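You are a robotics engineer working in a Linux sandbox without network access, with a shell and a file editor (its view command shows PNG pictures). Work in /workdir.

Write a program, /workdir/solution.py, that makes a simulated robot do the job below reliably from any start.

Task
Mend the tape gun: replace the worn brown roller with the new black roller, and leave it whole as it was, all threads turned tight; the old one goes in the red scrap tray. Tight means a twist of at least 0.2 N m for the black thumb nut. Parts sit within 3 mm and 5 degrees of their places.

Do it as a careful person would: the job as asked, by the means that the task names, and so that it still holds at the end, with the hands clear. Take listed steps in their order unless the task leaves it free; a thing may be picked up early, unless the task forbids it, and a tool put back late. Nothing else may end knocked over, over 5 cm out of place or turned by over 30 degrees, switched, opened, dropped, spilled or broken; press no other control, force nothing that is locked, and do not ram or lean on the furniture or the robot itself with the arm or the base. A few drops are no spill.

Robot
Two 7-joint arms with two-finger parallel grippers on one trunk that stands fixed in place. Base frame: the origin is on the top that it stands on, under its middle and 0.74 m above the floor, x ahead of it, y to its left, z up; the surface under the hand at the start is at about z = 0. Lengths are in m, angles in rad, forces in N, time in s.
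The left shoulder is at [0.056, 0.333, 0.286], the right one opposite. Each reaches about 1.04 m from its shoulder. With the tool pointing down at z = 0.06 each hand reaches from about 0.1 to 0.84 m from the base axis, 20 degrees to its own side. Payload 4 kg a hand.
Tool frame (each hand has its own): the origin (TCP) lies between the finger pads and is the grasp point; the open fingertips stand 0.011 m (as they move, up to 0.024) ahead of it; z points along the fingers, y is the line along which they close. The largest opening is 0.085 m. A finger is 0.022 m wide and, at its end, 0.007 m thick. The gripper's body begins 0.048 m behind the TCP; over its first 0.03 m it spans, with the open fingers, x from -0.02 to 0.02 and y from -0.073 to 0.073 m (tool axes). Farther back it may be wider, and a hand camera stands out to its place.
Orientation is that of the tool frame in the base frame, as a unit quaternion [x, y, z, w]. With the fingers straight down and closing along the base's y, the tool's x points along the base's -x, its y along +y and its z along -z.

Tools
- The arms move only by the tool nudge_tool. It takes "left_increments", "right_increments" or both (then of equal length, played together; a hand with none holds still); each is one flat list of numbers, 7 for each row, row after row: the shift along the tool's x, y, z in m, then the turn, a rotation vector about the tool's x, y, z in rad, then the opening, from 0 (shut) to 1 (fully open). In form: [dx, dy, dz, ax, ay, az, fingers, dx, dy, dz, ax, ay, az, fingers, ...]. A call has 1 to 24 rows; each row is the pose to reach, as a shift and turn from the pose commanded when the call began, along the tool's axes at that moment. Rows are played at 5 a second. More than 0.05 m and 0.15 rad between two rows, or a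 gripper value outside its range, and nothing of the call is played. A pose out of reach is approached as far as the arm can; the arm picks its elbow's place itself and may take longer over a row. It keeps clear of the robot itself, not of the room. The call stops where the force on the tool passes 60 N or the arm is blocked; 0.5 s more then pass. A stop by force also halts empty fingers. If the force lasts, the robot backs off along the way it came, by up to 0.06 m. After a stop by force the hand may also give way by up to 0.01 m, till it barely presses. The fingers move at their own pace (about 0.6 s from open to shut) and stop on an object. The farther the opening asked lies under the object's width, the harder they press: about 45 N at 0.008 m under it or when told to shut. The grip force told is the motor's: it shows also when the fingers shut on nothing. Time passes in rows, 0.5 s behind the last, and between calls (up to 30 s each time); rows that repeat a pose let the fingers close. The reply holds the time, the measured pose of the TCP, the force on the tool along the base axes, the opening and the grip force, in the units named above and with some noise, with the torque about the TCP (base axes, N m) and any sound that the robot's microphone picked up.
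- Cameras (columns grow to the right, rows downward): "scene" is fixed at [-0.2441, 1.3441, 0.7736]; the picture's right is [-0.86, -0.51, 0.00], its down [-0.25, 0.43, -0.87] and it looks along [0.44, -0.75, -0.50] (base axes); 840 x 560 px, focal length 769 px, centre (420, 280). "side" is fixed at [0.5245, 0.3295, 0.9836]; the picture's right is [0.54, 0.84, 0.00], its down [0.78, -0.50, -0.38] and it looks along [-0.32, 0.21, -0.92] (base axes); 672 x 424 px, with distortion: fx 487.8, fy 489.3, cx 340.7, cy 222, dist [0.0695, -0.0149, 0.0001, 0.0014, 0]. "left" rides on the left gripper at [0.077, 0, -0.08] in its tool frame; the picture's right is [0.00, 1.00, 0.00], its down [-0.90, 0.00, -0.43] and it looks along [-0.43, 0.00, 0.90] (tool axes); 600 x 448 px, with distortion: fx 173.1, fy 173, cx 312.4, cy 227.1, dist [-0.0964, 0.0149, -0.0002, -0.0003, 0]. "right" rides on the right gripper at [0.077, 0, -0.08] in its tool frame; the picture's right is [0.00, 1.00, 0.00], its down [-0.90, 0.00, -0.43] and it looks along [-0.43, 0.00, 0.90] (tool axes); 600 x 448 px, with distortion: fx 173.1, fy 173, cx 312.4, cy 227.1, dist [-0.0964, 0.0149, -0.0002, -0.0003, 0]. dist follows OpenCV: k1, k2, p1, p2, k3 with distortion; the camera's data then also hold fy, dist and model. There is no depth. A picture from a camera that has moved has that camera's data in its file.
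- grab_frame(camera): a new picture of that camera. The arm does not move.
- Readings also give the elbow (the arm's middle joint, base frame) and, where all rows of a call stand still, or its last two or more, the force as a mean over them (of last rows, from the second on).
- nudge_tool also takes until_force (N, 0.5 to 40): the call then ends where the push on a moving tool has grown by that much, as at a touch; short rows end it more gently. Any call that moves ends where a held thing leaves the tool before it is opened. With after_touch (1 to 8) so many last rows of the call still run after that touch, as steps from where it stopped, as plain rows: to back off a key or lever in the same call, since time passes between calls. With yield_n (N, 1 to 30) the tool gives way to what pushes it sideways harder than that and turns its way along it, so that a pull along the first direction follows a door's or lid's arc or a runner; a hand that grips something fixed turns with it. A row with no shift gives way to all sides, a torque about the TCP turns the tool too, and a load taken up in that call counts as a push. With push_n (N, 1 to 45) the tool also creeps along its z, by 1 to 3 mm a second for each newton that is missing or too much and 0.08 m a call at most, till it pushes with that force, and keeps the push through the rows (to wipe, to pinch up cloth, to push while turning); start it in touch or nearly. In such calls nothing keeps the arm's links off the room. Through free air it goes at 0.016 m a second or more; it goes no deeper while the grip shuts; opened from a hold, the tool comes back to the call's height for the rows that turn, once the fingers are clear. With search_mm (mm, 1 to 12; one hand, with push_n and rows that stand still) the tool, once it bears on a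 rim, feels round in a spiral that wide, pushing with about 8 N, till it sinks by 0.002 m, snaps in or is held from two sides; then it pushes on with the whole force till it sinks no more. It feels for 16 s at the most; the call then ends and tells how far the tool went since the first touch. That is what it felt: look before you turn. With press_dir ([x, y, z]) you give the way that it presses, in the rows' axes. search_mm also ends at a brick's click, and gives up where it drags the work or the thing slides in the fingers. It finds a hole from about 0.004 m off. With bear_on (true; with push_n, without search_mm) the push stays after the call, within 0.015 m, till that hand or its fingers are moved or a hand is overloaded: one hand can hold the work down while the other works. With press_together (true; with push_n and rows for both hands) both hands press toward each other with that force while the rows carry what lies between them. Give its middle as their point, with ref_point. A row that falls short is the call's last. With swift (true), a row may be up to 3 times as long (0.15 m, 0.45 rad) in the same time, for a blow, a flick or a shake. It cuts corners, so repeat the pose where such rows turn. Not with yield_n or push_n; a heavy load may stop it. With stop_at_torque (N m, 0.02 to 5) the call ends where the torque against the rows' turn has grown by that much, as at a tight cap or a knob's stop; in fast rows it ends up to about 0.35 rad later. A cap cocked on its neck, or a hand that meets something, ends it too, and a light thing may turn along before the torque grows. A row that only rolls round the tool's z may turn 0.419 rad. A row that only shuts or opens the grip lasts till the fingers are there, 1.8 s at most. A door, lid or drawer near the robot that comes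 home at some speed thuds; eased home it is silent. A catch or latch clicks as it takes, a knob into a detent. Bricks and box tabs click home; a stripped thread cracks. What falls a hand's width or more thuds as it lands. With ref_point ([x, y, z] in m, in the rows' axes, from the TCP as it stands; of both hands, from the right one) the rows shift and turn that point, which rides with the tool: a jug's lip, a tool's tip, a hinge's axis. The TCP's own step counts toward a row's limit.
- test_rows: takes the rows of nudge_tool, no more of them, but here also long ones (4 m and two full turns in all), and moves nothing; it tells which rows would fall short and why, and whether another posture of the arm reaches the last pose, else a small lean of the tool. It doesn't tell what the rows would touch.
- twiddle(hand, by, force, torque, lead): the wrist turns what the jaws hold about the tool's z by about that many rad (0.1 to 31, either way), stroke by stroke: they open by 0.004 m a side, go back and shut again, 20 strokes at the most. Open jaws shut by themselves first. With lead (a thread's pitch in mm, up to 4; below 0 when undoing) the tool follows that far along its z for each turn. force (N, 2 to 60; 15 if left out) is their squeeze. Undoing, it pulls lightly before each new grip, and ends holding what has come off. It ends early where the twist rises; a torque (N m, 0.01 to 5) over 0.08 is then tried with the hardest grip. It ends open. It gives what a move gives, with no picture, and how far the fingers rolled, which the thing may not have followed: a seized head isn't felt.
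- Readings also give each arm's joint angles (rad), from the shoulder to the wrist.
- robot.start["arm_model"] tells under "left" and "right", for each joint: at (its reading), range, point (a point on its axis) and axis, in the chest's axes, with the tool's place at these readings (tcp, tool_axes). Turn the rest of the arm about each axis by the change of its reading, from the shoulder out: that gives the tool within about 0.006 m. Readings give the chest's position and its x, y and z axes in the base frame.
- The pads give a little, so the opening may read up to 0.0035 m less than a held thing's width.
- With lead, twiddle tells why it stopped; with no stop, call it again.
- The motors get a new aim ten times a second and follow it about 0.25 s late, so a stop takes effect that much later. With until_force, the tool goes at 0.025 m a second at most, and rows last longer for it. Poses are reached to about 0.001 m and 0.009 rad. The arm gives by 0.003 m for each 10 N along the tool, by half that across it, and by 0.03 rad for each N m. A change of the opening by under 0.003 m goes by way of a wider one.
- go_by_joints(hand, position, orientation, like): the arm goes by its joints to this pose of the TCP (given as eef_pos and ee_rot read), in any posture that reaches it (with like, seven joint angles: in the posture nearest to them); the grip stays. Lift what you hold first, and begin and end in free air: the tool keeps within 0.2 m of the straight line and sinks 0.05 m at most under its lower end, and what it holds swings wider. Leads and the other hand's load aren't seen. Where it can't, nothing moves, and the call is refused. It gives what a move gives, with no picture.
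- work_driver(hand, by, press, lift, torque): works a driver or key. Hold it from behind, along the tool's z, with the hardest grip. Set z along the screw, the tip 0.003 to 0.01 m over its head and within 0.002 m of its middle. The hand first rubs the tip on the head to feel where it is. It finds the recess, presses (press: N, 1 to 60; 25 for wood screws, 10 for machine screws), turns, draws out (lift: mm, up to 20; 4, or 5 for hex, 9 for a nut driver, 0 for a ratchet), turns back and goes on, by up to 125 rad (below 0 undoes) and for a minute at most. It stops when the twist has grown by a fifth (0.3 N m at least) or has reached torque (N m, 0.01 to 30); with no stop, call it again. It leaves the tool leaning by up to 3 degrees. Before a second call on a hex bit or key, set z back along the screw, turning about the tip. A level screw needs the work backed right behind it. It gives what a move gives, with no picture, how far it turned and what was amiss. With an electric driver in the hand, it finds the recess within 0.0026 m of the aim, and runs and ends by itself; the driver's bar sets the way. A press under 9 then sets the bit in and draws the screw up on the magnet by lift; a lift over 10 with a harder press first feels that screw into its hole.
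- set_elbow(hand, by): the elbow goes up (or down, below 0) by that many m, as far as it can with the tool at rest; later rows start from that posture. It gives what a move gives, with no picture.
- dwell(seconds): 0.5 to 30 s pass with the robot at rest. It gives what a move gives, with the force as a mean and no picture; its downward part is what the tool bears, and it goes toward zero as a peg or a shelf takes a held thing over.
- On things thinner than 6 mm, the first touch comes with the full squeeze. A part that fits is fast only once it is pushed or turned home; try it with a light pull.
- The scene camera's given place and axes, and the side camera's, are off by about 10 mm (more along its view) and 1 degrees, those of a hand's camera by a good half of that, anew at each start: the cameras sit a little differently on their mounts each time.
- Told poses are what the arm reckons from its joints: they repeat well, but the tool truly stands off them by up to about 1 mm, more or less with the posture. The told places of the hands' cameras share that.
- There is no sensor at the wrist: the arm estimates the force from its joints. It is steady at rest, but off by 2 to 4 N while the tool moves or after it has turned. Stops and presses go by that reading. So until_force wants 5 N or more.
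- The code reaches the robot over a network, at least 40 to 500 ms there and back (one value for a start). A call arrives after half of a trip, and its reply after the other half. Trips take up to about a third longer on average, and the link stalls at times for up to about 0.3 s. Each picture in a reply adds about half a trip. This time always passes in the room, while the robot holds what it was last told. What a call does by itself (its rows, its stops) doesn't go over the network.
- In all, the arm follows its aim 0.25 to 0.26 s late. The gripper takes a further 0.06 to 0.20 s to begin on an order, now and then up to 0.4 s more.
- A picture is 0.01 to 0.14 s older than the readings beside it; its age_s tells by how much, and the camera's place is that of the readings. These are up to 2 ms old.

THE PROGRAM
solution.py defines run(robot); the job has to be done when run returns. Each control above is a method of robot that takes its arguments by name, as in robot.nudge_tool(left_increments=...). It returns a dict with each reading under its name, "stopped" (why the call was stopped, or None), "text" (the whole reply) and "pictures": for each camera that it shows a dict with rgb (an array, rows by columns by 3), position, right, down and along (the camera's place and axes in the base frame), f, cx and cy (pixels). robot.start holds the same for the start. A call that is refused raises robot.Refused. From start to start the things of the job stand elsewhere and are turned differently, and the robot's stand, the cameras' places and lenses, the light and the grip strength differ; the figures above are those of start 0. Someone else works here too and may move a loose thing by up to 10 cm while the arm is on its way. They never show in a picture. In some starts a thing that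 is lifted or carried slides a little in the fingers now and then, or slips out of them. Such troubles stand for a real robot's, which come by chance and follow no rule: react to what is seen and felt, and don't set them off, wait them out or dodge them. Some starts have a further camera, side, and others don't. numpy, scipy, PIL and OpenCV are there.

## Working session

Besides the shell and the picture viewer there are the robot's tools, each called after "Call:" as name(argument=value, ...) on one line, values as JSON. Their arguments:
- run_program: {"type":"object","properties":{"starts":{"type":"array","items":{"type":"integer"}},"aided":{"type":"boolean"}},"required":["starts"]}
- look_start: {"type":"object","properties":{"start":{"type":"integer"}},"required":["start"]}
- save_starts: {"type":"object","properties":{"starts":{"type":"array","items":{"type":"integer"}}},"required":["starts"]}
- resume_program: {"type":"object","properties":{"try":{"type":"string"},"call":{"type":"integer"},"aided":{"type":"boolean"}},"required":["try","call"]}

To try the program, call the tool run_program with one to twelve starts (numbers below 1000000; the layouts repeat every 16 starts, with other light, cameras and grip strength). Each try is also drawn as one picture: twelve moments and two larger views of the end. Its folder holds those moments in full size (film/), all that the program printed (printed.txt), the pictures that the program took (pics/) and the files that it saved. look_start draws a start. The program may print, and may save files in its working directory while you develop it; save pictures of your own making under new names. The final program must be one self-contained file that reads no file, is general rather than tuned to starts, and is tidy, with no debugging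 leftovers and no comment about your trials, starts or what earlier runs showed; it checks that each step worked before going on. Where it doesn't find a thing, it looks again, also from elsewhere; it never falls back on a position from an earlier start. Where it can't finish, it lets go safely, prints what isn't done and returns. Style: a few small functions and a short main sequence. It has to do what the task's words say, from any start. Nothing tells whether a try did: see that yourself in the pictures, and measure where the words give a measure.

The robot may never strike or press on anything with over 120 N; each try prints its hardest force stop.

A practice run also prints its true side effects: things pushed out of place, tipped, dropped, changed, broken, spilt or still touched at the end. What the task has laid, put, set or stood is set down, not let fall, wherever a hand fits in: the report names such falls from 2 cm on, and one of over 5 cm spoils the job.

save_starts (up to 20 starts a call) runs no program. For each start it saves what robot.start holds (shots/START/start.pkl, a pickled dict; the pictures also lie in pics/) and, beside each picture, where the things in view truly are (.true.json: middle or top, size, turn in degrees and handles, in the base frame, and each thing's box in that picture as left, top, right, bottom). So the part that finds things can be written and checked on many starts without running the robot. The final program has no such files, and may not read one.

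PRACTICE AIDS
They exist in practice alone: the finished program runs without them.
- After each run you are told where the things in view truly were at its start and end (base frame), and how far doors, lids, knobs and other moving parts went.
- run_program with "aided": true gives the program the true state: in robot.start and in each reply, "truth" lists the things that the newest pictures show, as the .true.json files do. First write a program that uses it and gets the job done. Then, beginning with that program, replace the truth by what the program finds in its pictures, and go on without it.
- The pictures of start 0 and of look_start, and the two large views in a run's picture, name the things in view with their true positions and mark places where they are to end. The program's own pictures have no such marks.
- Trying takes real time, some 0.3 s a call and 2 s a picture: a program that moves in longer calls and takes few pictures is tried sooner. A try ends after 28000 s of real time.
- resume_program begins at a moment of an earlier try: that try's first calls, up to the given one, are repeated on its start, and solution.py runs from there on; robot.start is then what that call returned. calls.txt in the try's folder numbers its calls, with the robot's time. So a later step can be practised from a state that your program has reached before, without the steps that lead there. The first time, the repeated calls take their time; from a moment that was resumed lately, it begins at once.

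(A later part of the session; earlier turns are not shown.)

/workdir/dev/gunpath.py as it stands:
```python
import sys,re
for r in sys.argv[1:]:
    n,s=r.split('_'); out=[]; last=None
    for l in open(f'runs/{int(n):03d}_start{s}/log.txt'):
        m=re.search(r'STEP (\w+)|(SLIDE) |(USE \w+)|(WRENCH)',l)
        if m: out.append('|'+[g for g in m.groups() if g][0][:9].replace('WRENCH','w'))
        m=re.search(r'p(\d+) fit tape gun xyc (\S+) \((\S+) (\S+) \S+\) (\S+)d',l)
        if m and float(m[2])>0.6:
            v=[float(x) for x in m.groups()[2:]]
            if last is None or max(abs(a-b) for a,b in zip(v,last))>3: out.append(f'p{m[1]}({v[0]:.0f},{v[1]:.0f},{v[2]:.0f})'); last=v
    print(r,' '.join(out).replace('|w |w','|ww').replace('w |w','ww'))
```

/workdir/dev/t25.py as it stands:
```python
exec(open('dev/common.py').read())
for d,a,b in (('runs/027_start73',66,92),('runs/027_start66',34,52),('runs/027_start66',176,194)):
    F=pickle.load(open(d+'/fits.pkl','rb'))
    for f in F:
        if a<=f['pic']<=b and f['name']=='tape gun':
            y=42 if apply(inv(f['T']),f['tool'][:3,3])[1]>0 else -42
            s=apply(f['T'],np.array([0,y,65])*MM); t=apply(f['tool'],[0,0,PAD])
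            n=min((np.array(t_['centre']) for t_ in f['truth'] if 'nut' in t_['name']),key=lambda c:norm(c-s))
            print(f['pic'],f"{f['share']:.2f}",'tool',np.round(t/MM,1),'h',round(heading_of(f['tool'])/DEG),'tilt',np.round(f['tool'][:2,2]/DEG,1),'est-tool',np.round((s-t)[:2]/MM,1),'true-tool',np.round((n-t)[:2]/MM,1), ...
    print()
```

```bash
cd /workdir; n=$(grep -n "does not show" runs/028_start80/log.txt | head -1 | cut -d: -f1); sed -n "$((n-32)),$((n+32))p" runs/028_start80/log.txt | cut -c1-170; for s in 81 83; do grep -B3 -A4 "does not show" runs/028_start$s/log.txt | cut -c1-170; done
```

```text
[619 788s]    MOVED orange side cover [0.234, 0.539, 0.063] 4.0 1 by 6
[619 788s]    MOVED black thumb nut [0.249, 0.497, 0.07] -59.0 0 by 6
[620 788s]   p183 fit tape gun xyc 0.84 (246.9 541.7 0.0) 3.2d tilt 0.0 err (0.6 1.8 0.0) true 4d 0 
[623 792s]   p184 fit tape gun xyc 0.79 (245.9 543.9 0.0) 1.3d tilt 0.0 err (0.6 2.1 0.0) true 2d 0 
[625 797s]    MOVED blue guard [0.234, 0.549, 0.029] 2.0 0 by 5
[625 797s]    MOVED black thumb nut [0.248, 0.585, 0.067] 70.0 0 by 5
[626 797s]   p185 fit tape gun xyc 0.84 (249.9 545.3 0.0) 1.3d tilt 0.0 err (0.7 1.5 0.0) true 2d 0 
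[629 802s]   p186 fit tape gun xyc 0.81 (248.2 544.3 0.0) 0.9d tilt 0.0 err (0.7 1.0 0.0) true 2d 0 
[631 806s]    MOVED orange tape gun [0.309, 0.512, 0.036] 4.0 0 by 6
[631 806s]    MOVED new black roller [0.225, 0.534, 0.027] -19.0 0 by 6
[631 806s]    MOVED blue guard [0.236, 0.543, 0.029] 4.0 0 by 6
[631 806s]    MOVED orange side cover [0.24, 0.538, 0.063] 4.0 2 by 6
[631 806s]    MOVED black thumb nut [0.249, 0.58, 0.067] 71.0 0 by 5
[631 806s]    MOVED black thumb nut [0.254, 0.496, 0.069] -55.0 0 by 7
[632 806s]   p187 fit tape gun xyc 0.82 (252.5 540.5 0.0) 2.8d tilt 0.0 err (0.9 2.2 0.0) true 4d 0 
[635 811s]   p188 fit tape gun xyc 0.77 (251.3 542.5 0.0) 1.2d tilt 0.0 err (1.0 1.6 0.0) true 2d 0 
[637 816s]    MOVED orange tape gun [0.312, 0.515, 0.036] 2.0 0 by 5
[637 816s]    MOVED new black roller [0.229, 0.539, 0.027] -21.0 0 by 6
[637 816s]    MOVED blue guard [0.239, 0.548, 0.029] 2.0 0 by 5
[637 816s]    MOVED orange side cover [0.244, 0.543, 0.063] 3.0 1 by 6
[637 816s]    MOVED black thumb nut [0.254, 0.584, 0.067] 69.0 0 by 5
[638 816s]   p189 fit tape gun xyc 0.81 (256.0 545.0 0.0) 0.9d tilt 0.0 err (0.6 1.8 0.0) true 2d 0 
[641 820s]   p190 fit tape gun xyc 0.75 (254.9 547.0 0.0) -0.6d tilt 0.0 err (0.7 1.3 0.0) true 0d 0 
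[644 824s]   p191 fit tape gun xyc 0.83 (257.2 548.7 0.0) -0.8d tilt 0.0 err (0.9 1.8 0.0) true 0d 0 
[647 829s]   p192 fit tape gun xyc 0.81 (257.5 548.4 0.0) -0.9d tilt 0.0 err (0.2 1.4 0.0) true 0d 0 
[650 833s]   p193 fit tape gun xyc 0.84 (257.4 547.5 0.0) -1.1d tilt 0.0 err (0.9 1.3 0.0) true 0d 0 
[653 838s]   p194 fit tape gun xyc 0.80 (258.6 548.2 0.0) -1.3d tilt 0.0 err (0.1 1.8 0.0) true 0d 0 
[656 843s]   p195 fit tape gun xyc 0.75 (257.7 548.0 0.0) -2.0d tilt 0.0 err (0.8 1.9 0.0) true -1d 0 
[659 847s]   p196 fit tape gun xyc 0.79 (259.0 548.3 0.0) -2.4d tilt 0.0 err (0.8 1.9 0.0) true -1d 0 
[662 852s]   p197 fit tape gun xyc 0.79 (257.5 548.0 0.0) -2.9d tilt 0.0 err (0.0 1.1 0.0) true -2d 0 
[663 852s]   p198 fit tape gun xyc 0.78 (258.4 548.5 0.0) -3.1d tilt 0.0 err (0.9 1.4 0.0) true -2d 0 
[663 852s]   p198 fit thumb nut xyz 0.36 (256.0 506.4 62.6) -3.1d tilt 0.0 err (1.0 2.4 2.1) true 110d 0 
[663 852s] !! screw_on: the thumb nut does not show in its place
[671 860s]   p200 fit thumb nut xyz 0.96 (256.3 506.0 63.6) -3.1d tilt 0.0 err (1.3 2.0 3.1) true 110d 0 
[673 860s]   p201 fit tape gun xyc 0.95 (256.2 546.8 0.0) -2.1d tilt 0.0 err (-0.8 0.6 0.0) true -2d 0 
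[673 860s]   p201 fit thumb nut xyz 1.00 (254.8 504.7 59.9) -2.1d tilt 0.0 err (-0.2 0.7 -0.6) true 110d 0 
[675 865s]   p202 fit tape gun xyc 0.94 (257.2 546.3 0.0) -2.2d tilt 0.0 err (0.2 0.1 0.0) true -2d 0 
[677 866s]   p203 fit tape gun xyc 0.94 (257.3 547.0 0.0) -2.4d tilt 0.0 err (0.1 0.5 0.0) true -2d 0 
[682 874s]   p204 fit tape gun xyc 0.81 (260.3 549.4 0.0) -3.2d tilt 0.0 err (0.7 2.2 0.0) true -2d 0 
[685 878s]   p205 fit tape gun xyc 0.78 (260.0 551.6 0.0) -4.5d tilt 0.0 err (0.6 1.2 0.0) true -4d 0 
[688 883s]   p206 fit tape gun xyc 0.78 (262.4 553.4 0.0) -5.2d tilt 0.0 err (0.7 1.3 0.0) true -4d 0 
[691 887s]   p207 fit tape gun xyc 0.81 (260.8 555.1 0.0) -6.7d tilt 0.0 err (0.1 0.7 0.0) true -6d 0 
[693 892s]    MOVED blue guard [0.25, 0.563, 0.029] -7.0 0 by 5
[693 892s]    MOVED orange side cover [0.254, 0.558, 0.063] -7.0 0 by 5
[693 892s]    MOVED black thumb nut [0.27, 0.597, 0.067] 60.0 0 by 5
[694 892s]   p208 fit tape gun xyc 0.79 (265.3 557.7 0.0) -8.2d tilt 0.0 err (0.7 1.8 0.0) true -7d 0 
[696 897s]    MOVED orange tape gun [0.27, 0.488, 0.036] -80.0 0 by 55
[696 897s]    MOVED new black roller [0.283, 0.574, 0.027] -103.0 0 by 48
[696 897s]    MOVED blue guard [0.293, 0.564, 0.029] -80.0 0 by 43
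[696 897s]    MOVED orange side cover [0.289, 0.559, 0.063] -80.0 0 by 35
[696 897s]    MOVED black thumb nut [0.331, 0.555, 0.067] -13.0 0 by 74
[696 897s]    MOVED black thumb nut [0.248, 0.541, 0.065] -73.0 0 by 29
[697 897s]   p209 fit tape gun xyc 0.00 (265.3 557.7 0.0) -8.2d tilt 0.0 err (46.7 32.8 0.0) true -80d 0 
[704 903s]   p211 fit tape gun xyc 0.94 (289.3 549.1 0.0) -80.6d tilt 0.0 err (-0.2 1.0 0.0) true -80d 0 
[704 903s]   p211 fit tape gun xyc 0.94 (289.3 549.1 0.0) -80.6d tilt 0.0 err (-0.2 1.0 0.0) true -80d 0 
[704 903s]   p211 fit tape gun xyc 0.94 (289.3 549.1 0.0) -80.7d tilt 0.0 err (-0.3 1.0 0.0) true -80d 0 
[704 903s]   p211 fit tape gun xyc 0.94 (289.3 549.1 0.0) -80.6d tilt 0.0 err (-0.3 1.0 0.0) true -80d 0 
[704 903s] !! screw_on: the tape gun was not seen where it had been
[707 908s]   p212 fit tape gun xyc 0.97 (288.4 548.6 0.0) -80.1d tilt 0.0 err (-0.6 0.3 0.0) true -80d 0 
[707 908s]   p212 fit thumb nut xyz 1.00 (247.1 541.3 56.7) -80.1d tilt 0.0 err (-0.9 0.3 -1.8) true -73d 0 
[709 910s]   p213 fit tape gun xyc 0.93 (289.8 548.3 0.0) -80.7d tilt 0.0 err (0.1 0.2 0.0) true -80d 0 
[711 912s]   p214 fit tape gun xyc 0.94 (290.4 548.1 0.0) -80.9d tilt 0.0 err (0.5 0.1 0.0) true -80d 0 
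[715 919s]    MOVED orange tape gun [0.226, 0.52, 0.036] -149.0 0 by 54
[715 919s]    MOVED new black roller [0.311, 0.539, 0.027] -172.0 0 by 45
[715 919s]    MOVED blue guard [0.305, 0.526, 0.029] -149.0 0 by 40
[814 1081s]   WRENCH (1,) True (273.3 339.7 60.0) -14.6d tilt 0.0 err (1.3 -0.3 1.5) true -21d 0
[815 1081s]   p260 fit tape gun xyc 0.98 (262.7 299.1 0.0) -14.5d tilt 0.0 err (-0.3 -0.2 0.0) true -14d 0 
[815 1081s]   p260 fit thumb nut xyz 0.51 (273.0 339.7 58.6) -14.5d tilt 0.0 err (1.0 -0.3 0.1) true -21d 0 
[815 1081s] !! tighten: the thumb nut does not show in its place
[823 1089s]   p262 fit thumb nut xyz 1.00 (273.0 339.6 60.1) -14.5d tilt 0.0 err (1.0 -0.4 1.6) true -21d 0 
[826 1094s]   p263 fit tape gun xyc 0.98 (261.6 298.7 0.0) -14.3d tilt 0.0 err (-1.2 -0.3 0.0) true -14d 0 
[828 1095s]   p264 fit tape gun xyc 0.94 (261.7 298.8 0.0) -14.3d tilt 0.0 err (-1.1 -0.2 0.0) true -14d 0 
[833 1101s]   PRESS 89.4 9.2 -0.01 rel -6
[792 967s]   WRENCH (1,) True (235.9 303.6 60.0) -7.0d tilt 0.0 err (-0.1 -0.4 1.5) true -22d 0
[793 967s]   p254 fit tape gun xyc 0.96 (230.9 261.8 0.0) -7.0d tilt 0.0 err (-0.0 0.1 0.0) true -7d 0 
[793 967s]   p254 fit thumb nut xyz 0.40 (235.7 303.6 59.1) -7.0d tilt 0.0 err (-0.3 -0.4 0.6) true -22d 0 
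[793 967s] !! tighten: the thumb nut does not show in its place
[801 974s]   p256 fit thumb nut xyz 0.97 (236.0 303.6 60.3) -7.0d tilt 0.0 err (0.0 -0.4 1.8) true -22d 0 
[804 978s]   p257 fit tape gun xyc 0.97 (230.2 261.3 0.0) -6.7d tilt 0.0 err (-0.5 -0.1 0.0) true -7d 0 
[806 980s]   p258 fit tape gun xyc 0.97 (230.4 261.4 0.0) -7.0d tilt 0.0 err (-0.4 -0.3 0.0) true -7d 0 
[811 986s]   PRESS 88.9 13.0 0.03 rel -15
```

```bash
cd /workdir && n=$(grep -n "STEP screw_on" runs/028_start91/log.txt | tail -1 | cut -d: -f1); sed -n "$n,\$p" runs/028_start91/log.txt | cut -c1-170; grep -B4 "did not get where" runs/028_start88/log.txt | cut -c1-400
```

```text
[552 725s] STEP screw_on thumb nut rt 2416
[558 731s]   p166 fit thumb nut xy 1.00 (89.7 120.9 0.0) 14.7d tilt 0.0 err (-0.3 0.9 -0.5) true -8d 0 
[559 733s]    MOVED black thumb nut [0.016, 0.128, 0.007] -8.0 0 by 74
[560 733s]   p167 fit thumb nut xy 0.00 (89.7 120.9 0.0) 14.7d tilt 0.0 err (73.7 -7.1 -0.5) true -8d 0 
[567 739s]   p169 fit thumb nut xyz 0.10 (206.0 77.2 72.0) 11.7d tilt 0.0 err (17.0 -81.8 11.5) true 124d 0 
[567 739s]   p169 fit thumb nut xyc 0.70 (16.5 136.6 13.0) -85.4d tilt 90.0 err (1.0 2.2 6.0) true -8d 0 
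[567 739s]   p169 fit thumb nut xyc 0.65 (18.7 121.9 13.0) 86.4d tilt 90.0 err (3.1 0.4 6.0) true -8d 0 
[570 741s]   p170 fit thumb nut xyz 0.15 (206.1 77.2 70.6) 11.7d tilt 0.0 err (17.1 -81.8 10.1) true 124d 0 
[570 741s]   p170 fit thumb nut xyc 0.92 (12.2 133.3 13.0) -27.9d tilt 90.0 err (2.0 2.2 6.0) true -8d 0 
[570 741s]   p170 fit thumb nut xyc 0.88 (23.5 125.8 13.0) 135.0d tilt 90.0 err (2.9 2.4 6.0) true -8d 0 
[570 741s] !! screw_on: the thumb nut was not seen where it had been
[572 744s]   CARRY thumb nut 1 goals -> None
[587 756s]   p174 fit thumb nut xyc 0.45 (9.7 131.3 13.0) -22.0d tilt 90.0 err (-0.3 0.8 6.0) true -8d 0 
[594 763s]   p176 fit thumb nut xyz 0.04 (206.1 77.2 71.3) 11.7d tilt 0.0 err (17.1 -81.8 10.8) true 124d 0 
[594 763s]   p176 fit thumb nut xyc 0.61 (16.5 121.3 13.0) 94.2d tilt 90.0 err (0.0 -0.2 6.0) true -8d 0 
[594 763s]   p176 fit thumb nut xyc 0.71 (15.4 136.2 13.0) -82.7d tilt 90.0 err (0.2 1.7 6.0) true -8d 0 
[597 766s]   p177 fit thumb nut xyz 0.11 (206.1 77.2 72.2) 11.7d tilt 0.0 err (17.1 -81.8 11.7) true 124d 0 
[600 770s]   p178 fit thumb nut xyz 0.12 (206.1 77.2 70.5) 11.7d tilt 0.0 err (17.1 -81.8 10.0) true 124d 0 
[603 773s]   p179 fit thumb nut xyz 0.14 (206.1 77.2 69.4) 11.7d tilt 0.0 err (17.1 -81.8 8.9) true 124d 0 
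[606 777s]   p180 fit thumb nut xyz 0.18 (206.1 77.3 71.3) 11.7d tilt 0.0 err (17.1 -81.7 10.8) true 124d 0 
[606 777s]   p180 fit thumb nut xyc 0.56 (22.2 133.5 13.0) -115.8d tilt 90.0 err (3.3 -0.4 6.0) true -8d 0 
[606 777s]   p180 fit thumb nut xyc 0.86 (11.9 125.4 13.0) 16.1d tilt 90.0 err (2.1 -0.7 6.0) true -8d 0 
[606 777s]   p180 fit thumb nut xyc 0.58 (185.1 625.3 13.0) 77.2d tilt 90.0 err (-2.4 472.6 -54.0) true 124d 0 
[606 777s] !! screw_on: the thumb nut was not seen where it had been
[608 779s]   CARRY thumb nut 1 goals -> None
[619 787s]   CARRY thumb nut 4 goals -> None
[623 791s]   p184 fit thumb nut xyc 0.54 (10.5 126.3 13.0) 18.1d tilt 90.0 err (0.7 0.3 6.0) true -8d 0 
[630 797s]   p186 fit thumb nut xyz 0.06 (206.1 77.2 72.4) 11.7d tilt 0.0 err (17.1 -81.8 11.9) true 124d 0 
[630 797s]   p186 fit thumb nut xyc 0.81 (12.6 134.6 13.0) -37.5d tilt 90.0 err (1.7 2.7 6.0) true -8d 0 
[630 797s]   p186 fit thumb nut xyc 0.61 (17.3 120.0 13.0) 94.8d tilt 90.0 err (0.8 -1.5 6.0) true -8d 0 
[630 797s] !! screw_on: the thumb nut was not seen where it had been
[632 799s]   CARRY thumb nut 1 goals -> None
[647 812s]   p190 fit thumb nut xyc 0.46 (10.5 132.9 13.0) -37.4d tilt 90.0 err (-0.4 1.0 6.0) true -8d 0 
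[654 819s]   p192 fit thumb nut xyz 0.15 (206.0 77.2 73.3) 11.7d tilt 0.0 err (17.0 -81.8 12.8) true 124d 0 
[657 822s]   p193 fit thumb nut xyz 0.12 (206.1 77.2 71.6) 11.7d tilt 0.0 err (17.1 -81.8 11.1) true 124d 0 
[657 822s]   p193 fit thumb nut xyc 0.98 (25.6 126.4 13.0) 148.6d tilt 90.0 err (4.0 1.8 6.0) true -8d 0 
[657 822s]   p193 fit thumb nut xyc 0.85 (24.3 125.5 13.0) 138.2d tilt 90.0 err (3.5 1.8 6.0) true -8d 0 
[657 822s] !! screw_on: the thumb nut was not seen where it had been
[659 824s]   CARRY thumb nut 1 goals -> None
[670 832s]   CARRY thumb nut 4 goals -> None
[674 838s]   p197 fit thumb nut xyc 0.58 (22.5 124.8 13.0) 148.2d tilt 90.0 err (1.0 0.3 6.0) true -8d 0 
[676 839s]   p198 fit thumb nut xyc 0.77 (20.7 125.9 13.0) 146.6d tilt 90.0 err (-0.7 1.5 6.0) true -8d 0 
[679 844s]   TAKE  (20.7 125.9 13.0) 146.6d tilt 90.0 err (-1.7 0.5 6.0) true -10d 0 tool (14.0 131.0 30.9) h 147 lean 0 w 0.0239 g 36.9
[680 849s]   CARRY thumb nut 12 goals -> (377.1 58.1 131.7) 60.7d tilt 90.0 err (-2.1 0.3 6.7) true 4d 0 h 160 lean 0
[681 849s]   p199 fit thumb nut xyzb 1.00 (377.3 59.2 129.7) 137.1d tilt 89.5 err (-1.8 1.5 4.7) true 4d 0 
[684 856s]    call {'until_force': 5} (369.5 58.7 31.3) F [-1.1, 0.7, 0.4] T 0.04 w 0.0239 36.8 STOP 
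[687 858s]   p200 fit thumb nut xyc 0.66 (379.5 55.7 13.0) 161.1d tilt 90.0 err (0.3 0.8 6.0) true 4d 0 
[697 870s]   CARRY thumb nut 4 goals -> None
[697 870s]  USE left (197.6 118.4 0.0) 11.7d tilt 0.0 err (0.4 0.2 0.0) true 12d 0
[707 886s]   p204 fit tape gun xyc 0.75 (194.6 126.4 0.0) 12.5d tilt 0.0 err (-2.3 9.1 0.0) true 12d 0 
[707 886s]   p204 fit tape gun xyc 0.75 (194.6 126.4 0.0) 12.5d tilt 0.0 err (-2.3 9.1 0.0) true 12d 0 
[707 886s]   p204 fit tape gun xyc 0.74 (194.6 126.4 0.0) 12.4d tilt 0.0 err (-2.4 9.1 0.0) true 12d 0 
[707 886s]   p204 fit tape gun xyc 0.75 (194.6 126.4 0.0) 12.4d tilt 0.0 err (-2.4 9.0 0.0) true 12d 0 
[711 892s]   p205 fit tape gun xyc 0.91 (197.2 117.3 0.0) 12.1d tilt 0.0 err (0.2 -0.4 0.0) true 12d 0 mount (6.07 2.20 -8.56 0.08 0.67 0.40)
[714 896s]   p206 fit tape gun xyc 0.90 (197.1 118.3 0.0) 11.6d tilt 0.0 err (-0.1 0.1 0.0) true 12d 0 mount (7.19 2.30 -8.34 0.04 0.32 0.76)
[717 898s]   p207 fit tape gun xyc 0.91 (197.4 118.0 0.0) 11.7d tilt 0.0 err (0.3 -0.1 0.0) true 12d 0 mount (6.47 1.34 -7.77 -0.03 0.43 0.74)
[720 902s]   p208 fit tape gun xyc 0.92 (197.2 117.8 0.0) 11.8d tilt 0.0 err (0.0 -0.3 0.0) true 12d 0 mount (6.21 2.23 -7.51 0.11 0.50 0.73)
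[723 904s]   p209 fit tape gun xyc 0.91 (197.4 117.9 0.0) 11.6d tilt 0.0 err (0.2 -0.3 0.0) true 12d 0 mount (6.49 1.48 -7.62 0.00 0.42 0.81)
[726 908s]   p210 fit tape gun xyc 0.91 (197.4 117.9 0.0) 11.6d tilt 0.0 err (0.2 -0.3 0.0) true 12d 0 mount (6.64 1.46 -7.54 0.00 0.39 0.81)
[726 908s]   CARRY thumb nut 4 goals -> None
[730 913s]   p211 fit thumb nut xyc 0.58 (380.5 54.8 13.0) 161.1d tilt 90.0 err (1.4 -0.1 6.0) true 4d 0 
[732 915s]   p212 fit thumb nut xyc 0.76 (379.6 54.8 13.0) 157.7d tilt 90.0 err (0.6 0.2 6.0) true 4d 0 
[735 919s]   TAKE  (379.6 54.8 13.0) 157.7d tilt 90.0 err (0.6 0.2 6.0) true 3d 1 tool (372.1 57.2 30.5) h 158 lean -0 w 0.0244 g 37.5
[736 921s]   CARRY thumb nut 15 goals -> (357.0 -29.8 131.6) 162.9d tilt 90.0 err (-0.5 0.0 6.6) true 18d 1 h 173 lean -0
[737 921s]   p213 fit thumb nut xyzb 0.96 (356.3 -29.5 128.3) 172.5d tilt 86.4 err (-1.1 0.3 3.7) true 18d 1 
[743 931s]   p214 fit thumb nut xyc 0.61 (359.3 -31.1 13.0) 173.1d tilt 90.0 err (-1.2 0.7 6.0) true 17d 0 
[744 931s]    test left hand would fall short: row 3, 4 (row 3: joint 6, 7 at its end (1 is at the shoulder); short by 0.019 m and 0.646 rad; another
[759 956s]   p218 fit thumb nut xyc 0.56 (360.6 -31.7 13.0) 172.7d tilt 90.0 err (0.1 0.1 6.0) true 17d 0 
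[761 958s]   p219 fit thumb nut xyc 0.68 (361.7 -31.2 13.0) 174.4d tilt 90.0 err (1.2 0.5 6.0) true 17d 0 
[763 960s]    call {'until_force': 8} (338.6 -28.7 30.8) F [0.7, 0.1, 1.2] T -0.03 w 0.0345 0.1 STOP 
[763 960s] !! screw_on: the fingers met something at the thumb nut
[764 963s]  USE right (197.4 117.9 0.0) 11.6d tilt 0.0 err (0.2 -0.3 0.0) true 12d 0
[770 979s]   CARRY thumb nut 1 goals -> None
[772 979s]    test right hand would fall short: row 4 (row 4: joint 6, 7 at its end (1 is at the shoulder); short by 0.022 m and 0.0 rad; another pos
[772 979s]   CARRY thumb nut 4 goals -> None
[776 986s]   p220 fit thumb nut xyc 0.62 (361.1 -30.6 13.0) 174.9d tilt 90.0 err (0.6 1.0 6.0) true 17d 0 
[778 988s]   p221 fit thumb nut xyc 0.77 (358.4 -30.6 13.0) 171.6d tilt 90.0 err (-2.0 1.3 6.0) true 17d 0 
[781 991s]   TAKE  (358.4 -30.6 13.0) 171.6d tilt 90.0 err (-2.0 0.3 6.0) true 16d 0 tool (350.2 -29.4 29.9) h 172 lean -0 w 0.0244 g 34.4
[782 994s]   CARRY thumb nut 14 goals -> (378.9 61.5 133.4) 165.3d tilt 89.3 err (-1.5 -0.2 6.5) true 30d 1 h -174 lean 0
[783 994s]   p222 fit thumb nut xyzb 1.00 (378.6 62.5 130.9) 164.7d tilt 89.3 err (-1.9 0.8 4.0) true 30d 1 
[789 1004s]   p223 fit thumb nut xyc 0.62 (379.9 60.9 13.0) -175.0d tilt 90.0 err (-0.6 0.3 6.0) true 30d 0 
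[804 1020s]   p227 fit thumb nut xyc 0.55 (380.9 60.4 13.0) -176.2d tilt 90.0 err (0.4 -0.0 6.0) true 30d 0 
[811 1026s]   p229 fit thumb nut xyz 0.04 (205.9 76.7 69.6) 11.6d tilt 0.0 err (16.9 -82.3 9.1) true 124d 0 
[811 1026s]   p229 fit thumb nut xy 1.00 (373.7 60.7 0.0) 15.0d tilt 0.0 err (-0.3 0.7 -0.5) true 30d 0 
[811 1026s]   p229 fit thumb nut xy 1.00 (373.7 60.7 0.0) 30.0d tilt 0.0 err (-0.3 0.7 -0.5) true 30d 0 
[811 1026s] !! screw_on: the thumb nut was not seen where it had been
[811 1026s] STEP withdraw rt 3033
[813 1028s] !! Not done: screw on the thumb nut
[813 1028s] !! Not done: tighten the thumb nut
[813 1028s] !! Not done: tighten the thumb nut
[813 1028s] !! Not done: put back the tape gun
[813 1028s] END rt 3038
[804 1024s]    MOVED black thumb nut [0.191, 0.306, 0.067] 104.0 0 by 10
[805 1024s]   p255 fit tape gun xyc 0.96 (199.2 347.9 0.0) -9.7d tilt 0.0 err (0.6 -0.2 0.0) true -9d 0 
[805 1024s]   WRENCH (1,) False (206.3 389.3 60.0) -9.7d tilt 0.0 err (2.3 0.3 0.5) true 134d 0
[806 1028s]    call {} (208.6 381.4 86.4) F [3.2, 0.7, 2.5] T -0.04 w 0.041 0.2  ['right hand out of reach, approached as far as the arm can: row 9 (row 9: joint 4 at its end (1 is at the shoulder); short by 0.003 m and 0.07 rad)']
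[806 1028s] !! tighten: the right hand did not get where it was sent
[807 1030s]    call {} (208.0 378.8 112.1) F [3.2, 0.3, -1.8] T -0.07 w 0.0386 0.1  ['right hand out of reach, approached as far as the arm can: row 4 (row 4: joint 4 at its end (1 is at the shoulder); short by 0.01 m and 0.0 rad)']
[807 1030s] !! tighten: the right hand did not get where it was sent
[808 1031s]    call {} (207.1 377.2 131.1) F [3.4, 0.2, -2.1] T -0.17 w 0.0386 0.1  ['right hand out of reach, approached as far as the arm can: row 3 (row 3: joint 4 at its end (1 is at the shoulder); short by 0.01 m and 0.0 rad)']
[808 1031s] !! tighten: the right hand did not get where it was sent
```

```bash
cd /workdir && python dev/gunpath.py 28_80 28_88 28_92 28_91 | cut -c1-1500; sed -i "s/^for d,a,b in .*/for d,a,b in [('runs\/0'+sys.argv[1].replace('_','_start'),int(sys.argv[2]),int(sys.argv[3]))]:/" dev/t25.py; python dev/t25.py 28_80 178 197; python dev/t25.py 28_88 178 200; FULL=1 python dev/show.py 2 28_91:169,170,174,197
```

```text
28_80 |unscrew |USE left p5(218,506,6) |SLIDE p23(240,528,5) |w p42(243,533,4) p57(247,533,7) |unscreww p87(244,534,9) |set_aside |set_aside |scrap |put_on |put_on |put_on |screw_on p147(245,538,9) p160(242,538,7) |screw_on p179(241,542,3) p182(244,546,2) p183(247,542,3) p185(250,545,1) p187(252,540,3) p189(256,545,1) p191(257,549,-1) p204(260,549,-3) p206(262,553,-5) p208(265,558,-8) p211(289,549,-81) p217(289,525,-150) p223(264,516,144) p229(241,539,77) p235(251,565,10) |withdraw
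28_88 |unscrew |USE right p5(198,312,1) p6(192,304,1) |SLIDE p23(234,294,-0) |w p57(239,294,2) |unscreww p96(237,294,5) p97(232,289,5) |set_aside |set_aside |scrap |put_on |put_on |put_on |screw_on p151(234,292,3) p164(239,286,3) |screw_on p179(243,290,1) p190(248,285,1) p196(251,285,0) p197(248,286,-1) |tighten |w p212(247,278,2) p214(246,281,1) p216(245,285,-0) p219(244,289,-2) p221(243,293,-3) p222(237,300,-2) |w p223(231,295,0) p226(229,300,-2) p228(228,304,-3) p230(227,307,-4) p232(227,312,-5) p233(223,317,-5) |w p234(218,316,-4) p237(218,319,-5) p241(218,322,-6) p244(215,328,-7) |w p245(210,322,-4) p247(208,325,-5) p249(206,329,-6) p251(205,333,-7) p253(205,337,-8) p255(199,348,-10) |w |SLIDE p260(231,298,-0) p271(231,302,-1) |w p283(225,303,-10) |w |tighten |wwwww p346(231,305,-15) |w |put_back |SLIDE p350(192,304,0) |withdraw
28_92 |unscrew |USE right p5(302,275,-52) |w p47(300,271,-50) |unscrew p63(303,274,-50) |w p81(299,274,-48) |set_aside |set_aside |scrap |put_on |put_on |put_on |screw_on |screw_on p178(300,277,-48) p188(301,267,-62) p195(305,267,-65) p201(304,263,-65) p202(300,267,-68) p205(303,267,-70) |tighten p209(298,268,-69) |w p222(299,272,-69) |wwww p268(298,274,-72) p271(298,274,-76) |w |tighten p285(298,277,-76) |wwwwww p341(301,274,-86) p342(302,270,-88) |w |put_back |SLIDE p345(301,275,-53) |withdraw
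28_91 |unscrew |USE right p5(210,122,-0) p7(213,123,-0) |w p36(214,126,-0) p37(209,122,3) p42(206,117,6) p53(209,119,9) |unscreww p73(205,121,10) p82(206,119,13) p90(200,114,14) |set_aside |set_aside |scrap |put_on |put_on |put_on p135(199,117,14) |screw_on |screw_on |USE left p204(195,126,12) p205(197,117,12) |USE right |withdraw
178 0.94 tool [244.9 496.9 103.3] h 140 tilt [-0.1 -0.2] est-tool [-0.3  0.9] true-tool [ 0.1 -0.9] 4.6
179 0.83 tool [245.2 497.5  73.3] h 140 tilt [ 0.5 -0. ] est-tool [-1.8  2.9] true-tool [-1.2  0.5] 3.3
180 0.83 tool [244.  497.3  72.7] h 138 tilt [-0.2 -0.2] est-tool [-0.3  3.8] true-tool [-0.   1.7] 2.8
181 0.79 tool [244.2 497.9  73.4] h 138 tilt [-0.1  0.4] est-tool [0.4 4. ] true-tool [-0.2  1.1] 2.2
182 0.78 tool [244.9 502.   72.4] h 137 tilt [-0.  -0.4] est-tool [-0.2  1.7] true-tool [-0.9 -1. ] 1.5
183 0.84 tool [245.  501.7  72.3] h 136 tilt [ 0.1 -0. ] est-tool [ 4.2 -1.9] true-tool [ 4.  -4.7] 3.2
184 0.79 tool [248.6 499.9  72.1] h 138 tilt [-0.   0.3] est-tool [-1.7  2. ] true-tool [-1.6 -0.9] 1.3
185 0.84 tool [249.7 500.4  71.2] h 136 tilt [0.  0.1] est-tool [1.2 2.9] true-tool [1.3 0.6] 1.3
186 0.81 tool [248.7 499.8  71.9] h 136 tilt [ 0.1 -0. ] est-tool [0.1 2.5] true-tool [-0.7  0.2] 0.9
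187 0.82 tool [250.1 499.1  70.4] h 136 tilt [ 0.  -0.3] est-tool [ 4.4 -0.6] true-tool [ 3.9 -3.1] 2.8
188 0.77 tool [253.7 499.2  70.9] h 138 tilt [-0.2  0.2] est-tool [-1.5  1.3] true-tool [-1.7 -1.2] 1.2
189 0.81 tool [255.5 498.1  70.5] h 136 tilt [ 0.2 -0.1] est-tool [1.3 4.9] true-tool [0.5 1.9] 0.9
190 0.75 tool [256.8 503.2  71.3] h 136 tilt [-0.2  0.2] est-tool [-2.4  1.8] true-tool [-2.8 -0.2] -0.6
191 0.83 tool [256.2 502.9  69.6] h 135 tilt [-0.1  0. ] est-tool [0.5 3.8] true-tool [-0.2  1.1] -0.8
192 0.81 tool [256.8 503.3  70.8] h 134 tilt [-0.2 -0.2] est-tool [0.  3.1] true-tool [0.2 0.7] -0.9
193 0.84 tool [256.  502.6  69.7] h 134 tilt [ 0.4 -0.2] est-tool [0.5 2.8] true-tool [-0.   0.4] -1.1
194 0.80 tool [257.4 503.1  68.7] h 134 tilt [-0.2  0.2] est-tool [0.2 3.2] true-tool [0.6 0.9] -1.3
195 0.75 tool [256.8 503.2  69.1] h 134 tilt [ 0.1 -0.2] est-tool [-0.6  2.9] true-tool [-0.8  0.8] -2.0
196 0.79 tool [257.1 502.8  68.7] h 133 tilt [-0.1  0.3] est-tool [0.2 3.5] true-tool [-0.1  1.2] -2.4
197 0.79 tool [256.5 503.1  68.9] h 133 tilt [ 0.2 -0.2] est-tool [-1.1  2.9] true-tool [-1.5  0.9] -2.9

178 0.94 tool [241.  244.  102.8] h 137 tilt [ 0.4 -0.2] est-tool [0.5 1.3] true-tool [-1.  1.] 1.6
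179 0.79 tool [242.2 244.9  73.1] h 137 tilt [ 0.4 -0.3] est-tool [1. 3.] true-tool [-1.2  1.1] 0.8
180 0.88 tool [241.6 246.2  73.7] h 136 tilt [-0.   0.3] est-tool [-0.   1.3] true-tool [-1.6 -0.2] 0.4
181 0.81 tool [241.3 244.8  72.6] h 135 tilt [0.  0.1] est-tool [1.1 3.1] true-tool [-0.3  1.2] 0.2
182 0.79 tool [242.  245.8  72.5] h 135 tilt [-0.1 -0.1] est-tool [-0.3  2.9] true-tool [-2.   1.2] -0.2
183 0.79 tool [239.6 244.4  71.5] h 135 tilt [ 0.3 -0.1] est-tool [2.2 4. ] true-tool [0.4 1.6] -0.5
184 0.83 tool [242.2 245.5  72.4] h 134 tilt [-0.4 -0.1] est-tool [0.9 3.1] true-tool [-1.2  1.5] -0.7
185 0.79 tool [241.9 246.5  71.5] h 134 tilt [0.4 0.3] est-tool [0.4 2.1] true-tool [-0.9  0.5] -1.0
186 0.80 tool [242.1 245.2  71.4] h 134 tilt [-0.  -0.1] est-tool [1.1 3.8] true-tool [-1.1  1.8] -1.2
187 0.78 tool [241.3 245.7  70.9] h 134 tilt [ 0.1 -0.2] est-tool [1.  1.5] true-tool [-1.3 -0.7] -0.8
188 0.80 tool [241.1 245.1  71.3] h 134 tilt [-0.1  0.4] est-tool [1.3 2. ] true-tool [-1.1  0.9] -1.0
189 0.79 tool [241.5 245.8  71. ] h 134 tilt [ 0.1 -0.4] est-tool [1.5 2.6] true-tool [-0.5  1.2] -1.3
190 0.78 tool [242.2 244.6  70.2] h 134 tilt [-0.2  0.2] est-tool [ 6.1 -1.6] true-tool [ 3.8 -3.6] 0.8
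191 0.79 tool [247.7 243.8  69.9] h 136 tilt [0.  0.1] est-tool [0.6 0.8] true-tool [-1.7 -1.8] 0.1
192 0.85 tool [248.7 243.6  71.2] h 135 tilt [ 0.1 -0. ] est-tool [1.6 1.5] true-tool [0.3 0.4] 0.2
193 0.78 tool [248.  242.1  69.1] h 135 tilt [-0.2 -0.4] est-tool [1.2 2.2] true-tool [-1.  -0.1] 0.2
194 0.77 tool [248.3 242.3  69. ] h 135 tilt [-0.1  0. ] est-tool [0.7 2.9] true-tool [-1.3  0.7] -0.4
195 0.75 tool [247.7 242.8  69.4] h 135 tilt [0.  0.4] est-tool [2.5 2.5] true-tool [0.3 0.2] -0.4
196 0.79 tool [248.8 242.9  69. ] h 134 tilt [ 0.3 -0.1] est-tool [2.8 0.5] true-tool [ 1.2 -1.9] 0.3
197 0.73 tool [248.1 242.9  68.4] h 135 tilt [-0.1 -0.1] est-tool [-0.8  1.1] true-tool [-3.1 -0.9] -1.3
198 0.80 tool [248.1 242.9  68.4] h 135 tilt [-0.1 -0.1] est-tool [-0.8  1. ] true-tool [-3.1 -0.9] -1.2
199 1.00 tool [249.7 328.3 131.6] h 134 tilt [0.  0.1] est-tool [-2.1 -3. ] true-tool [-3.7 -2.3] -0.6
200 0.98 tool [246.5 325.2 101.2] h 134 tilt [-0.2 -0.2] est-tool [1.  0.3] true-tool [-0.5  0.8] -0.4
```

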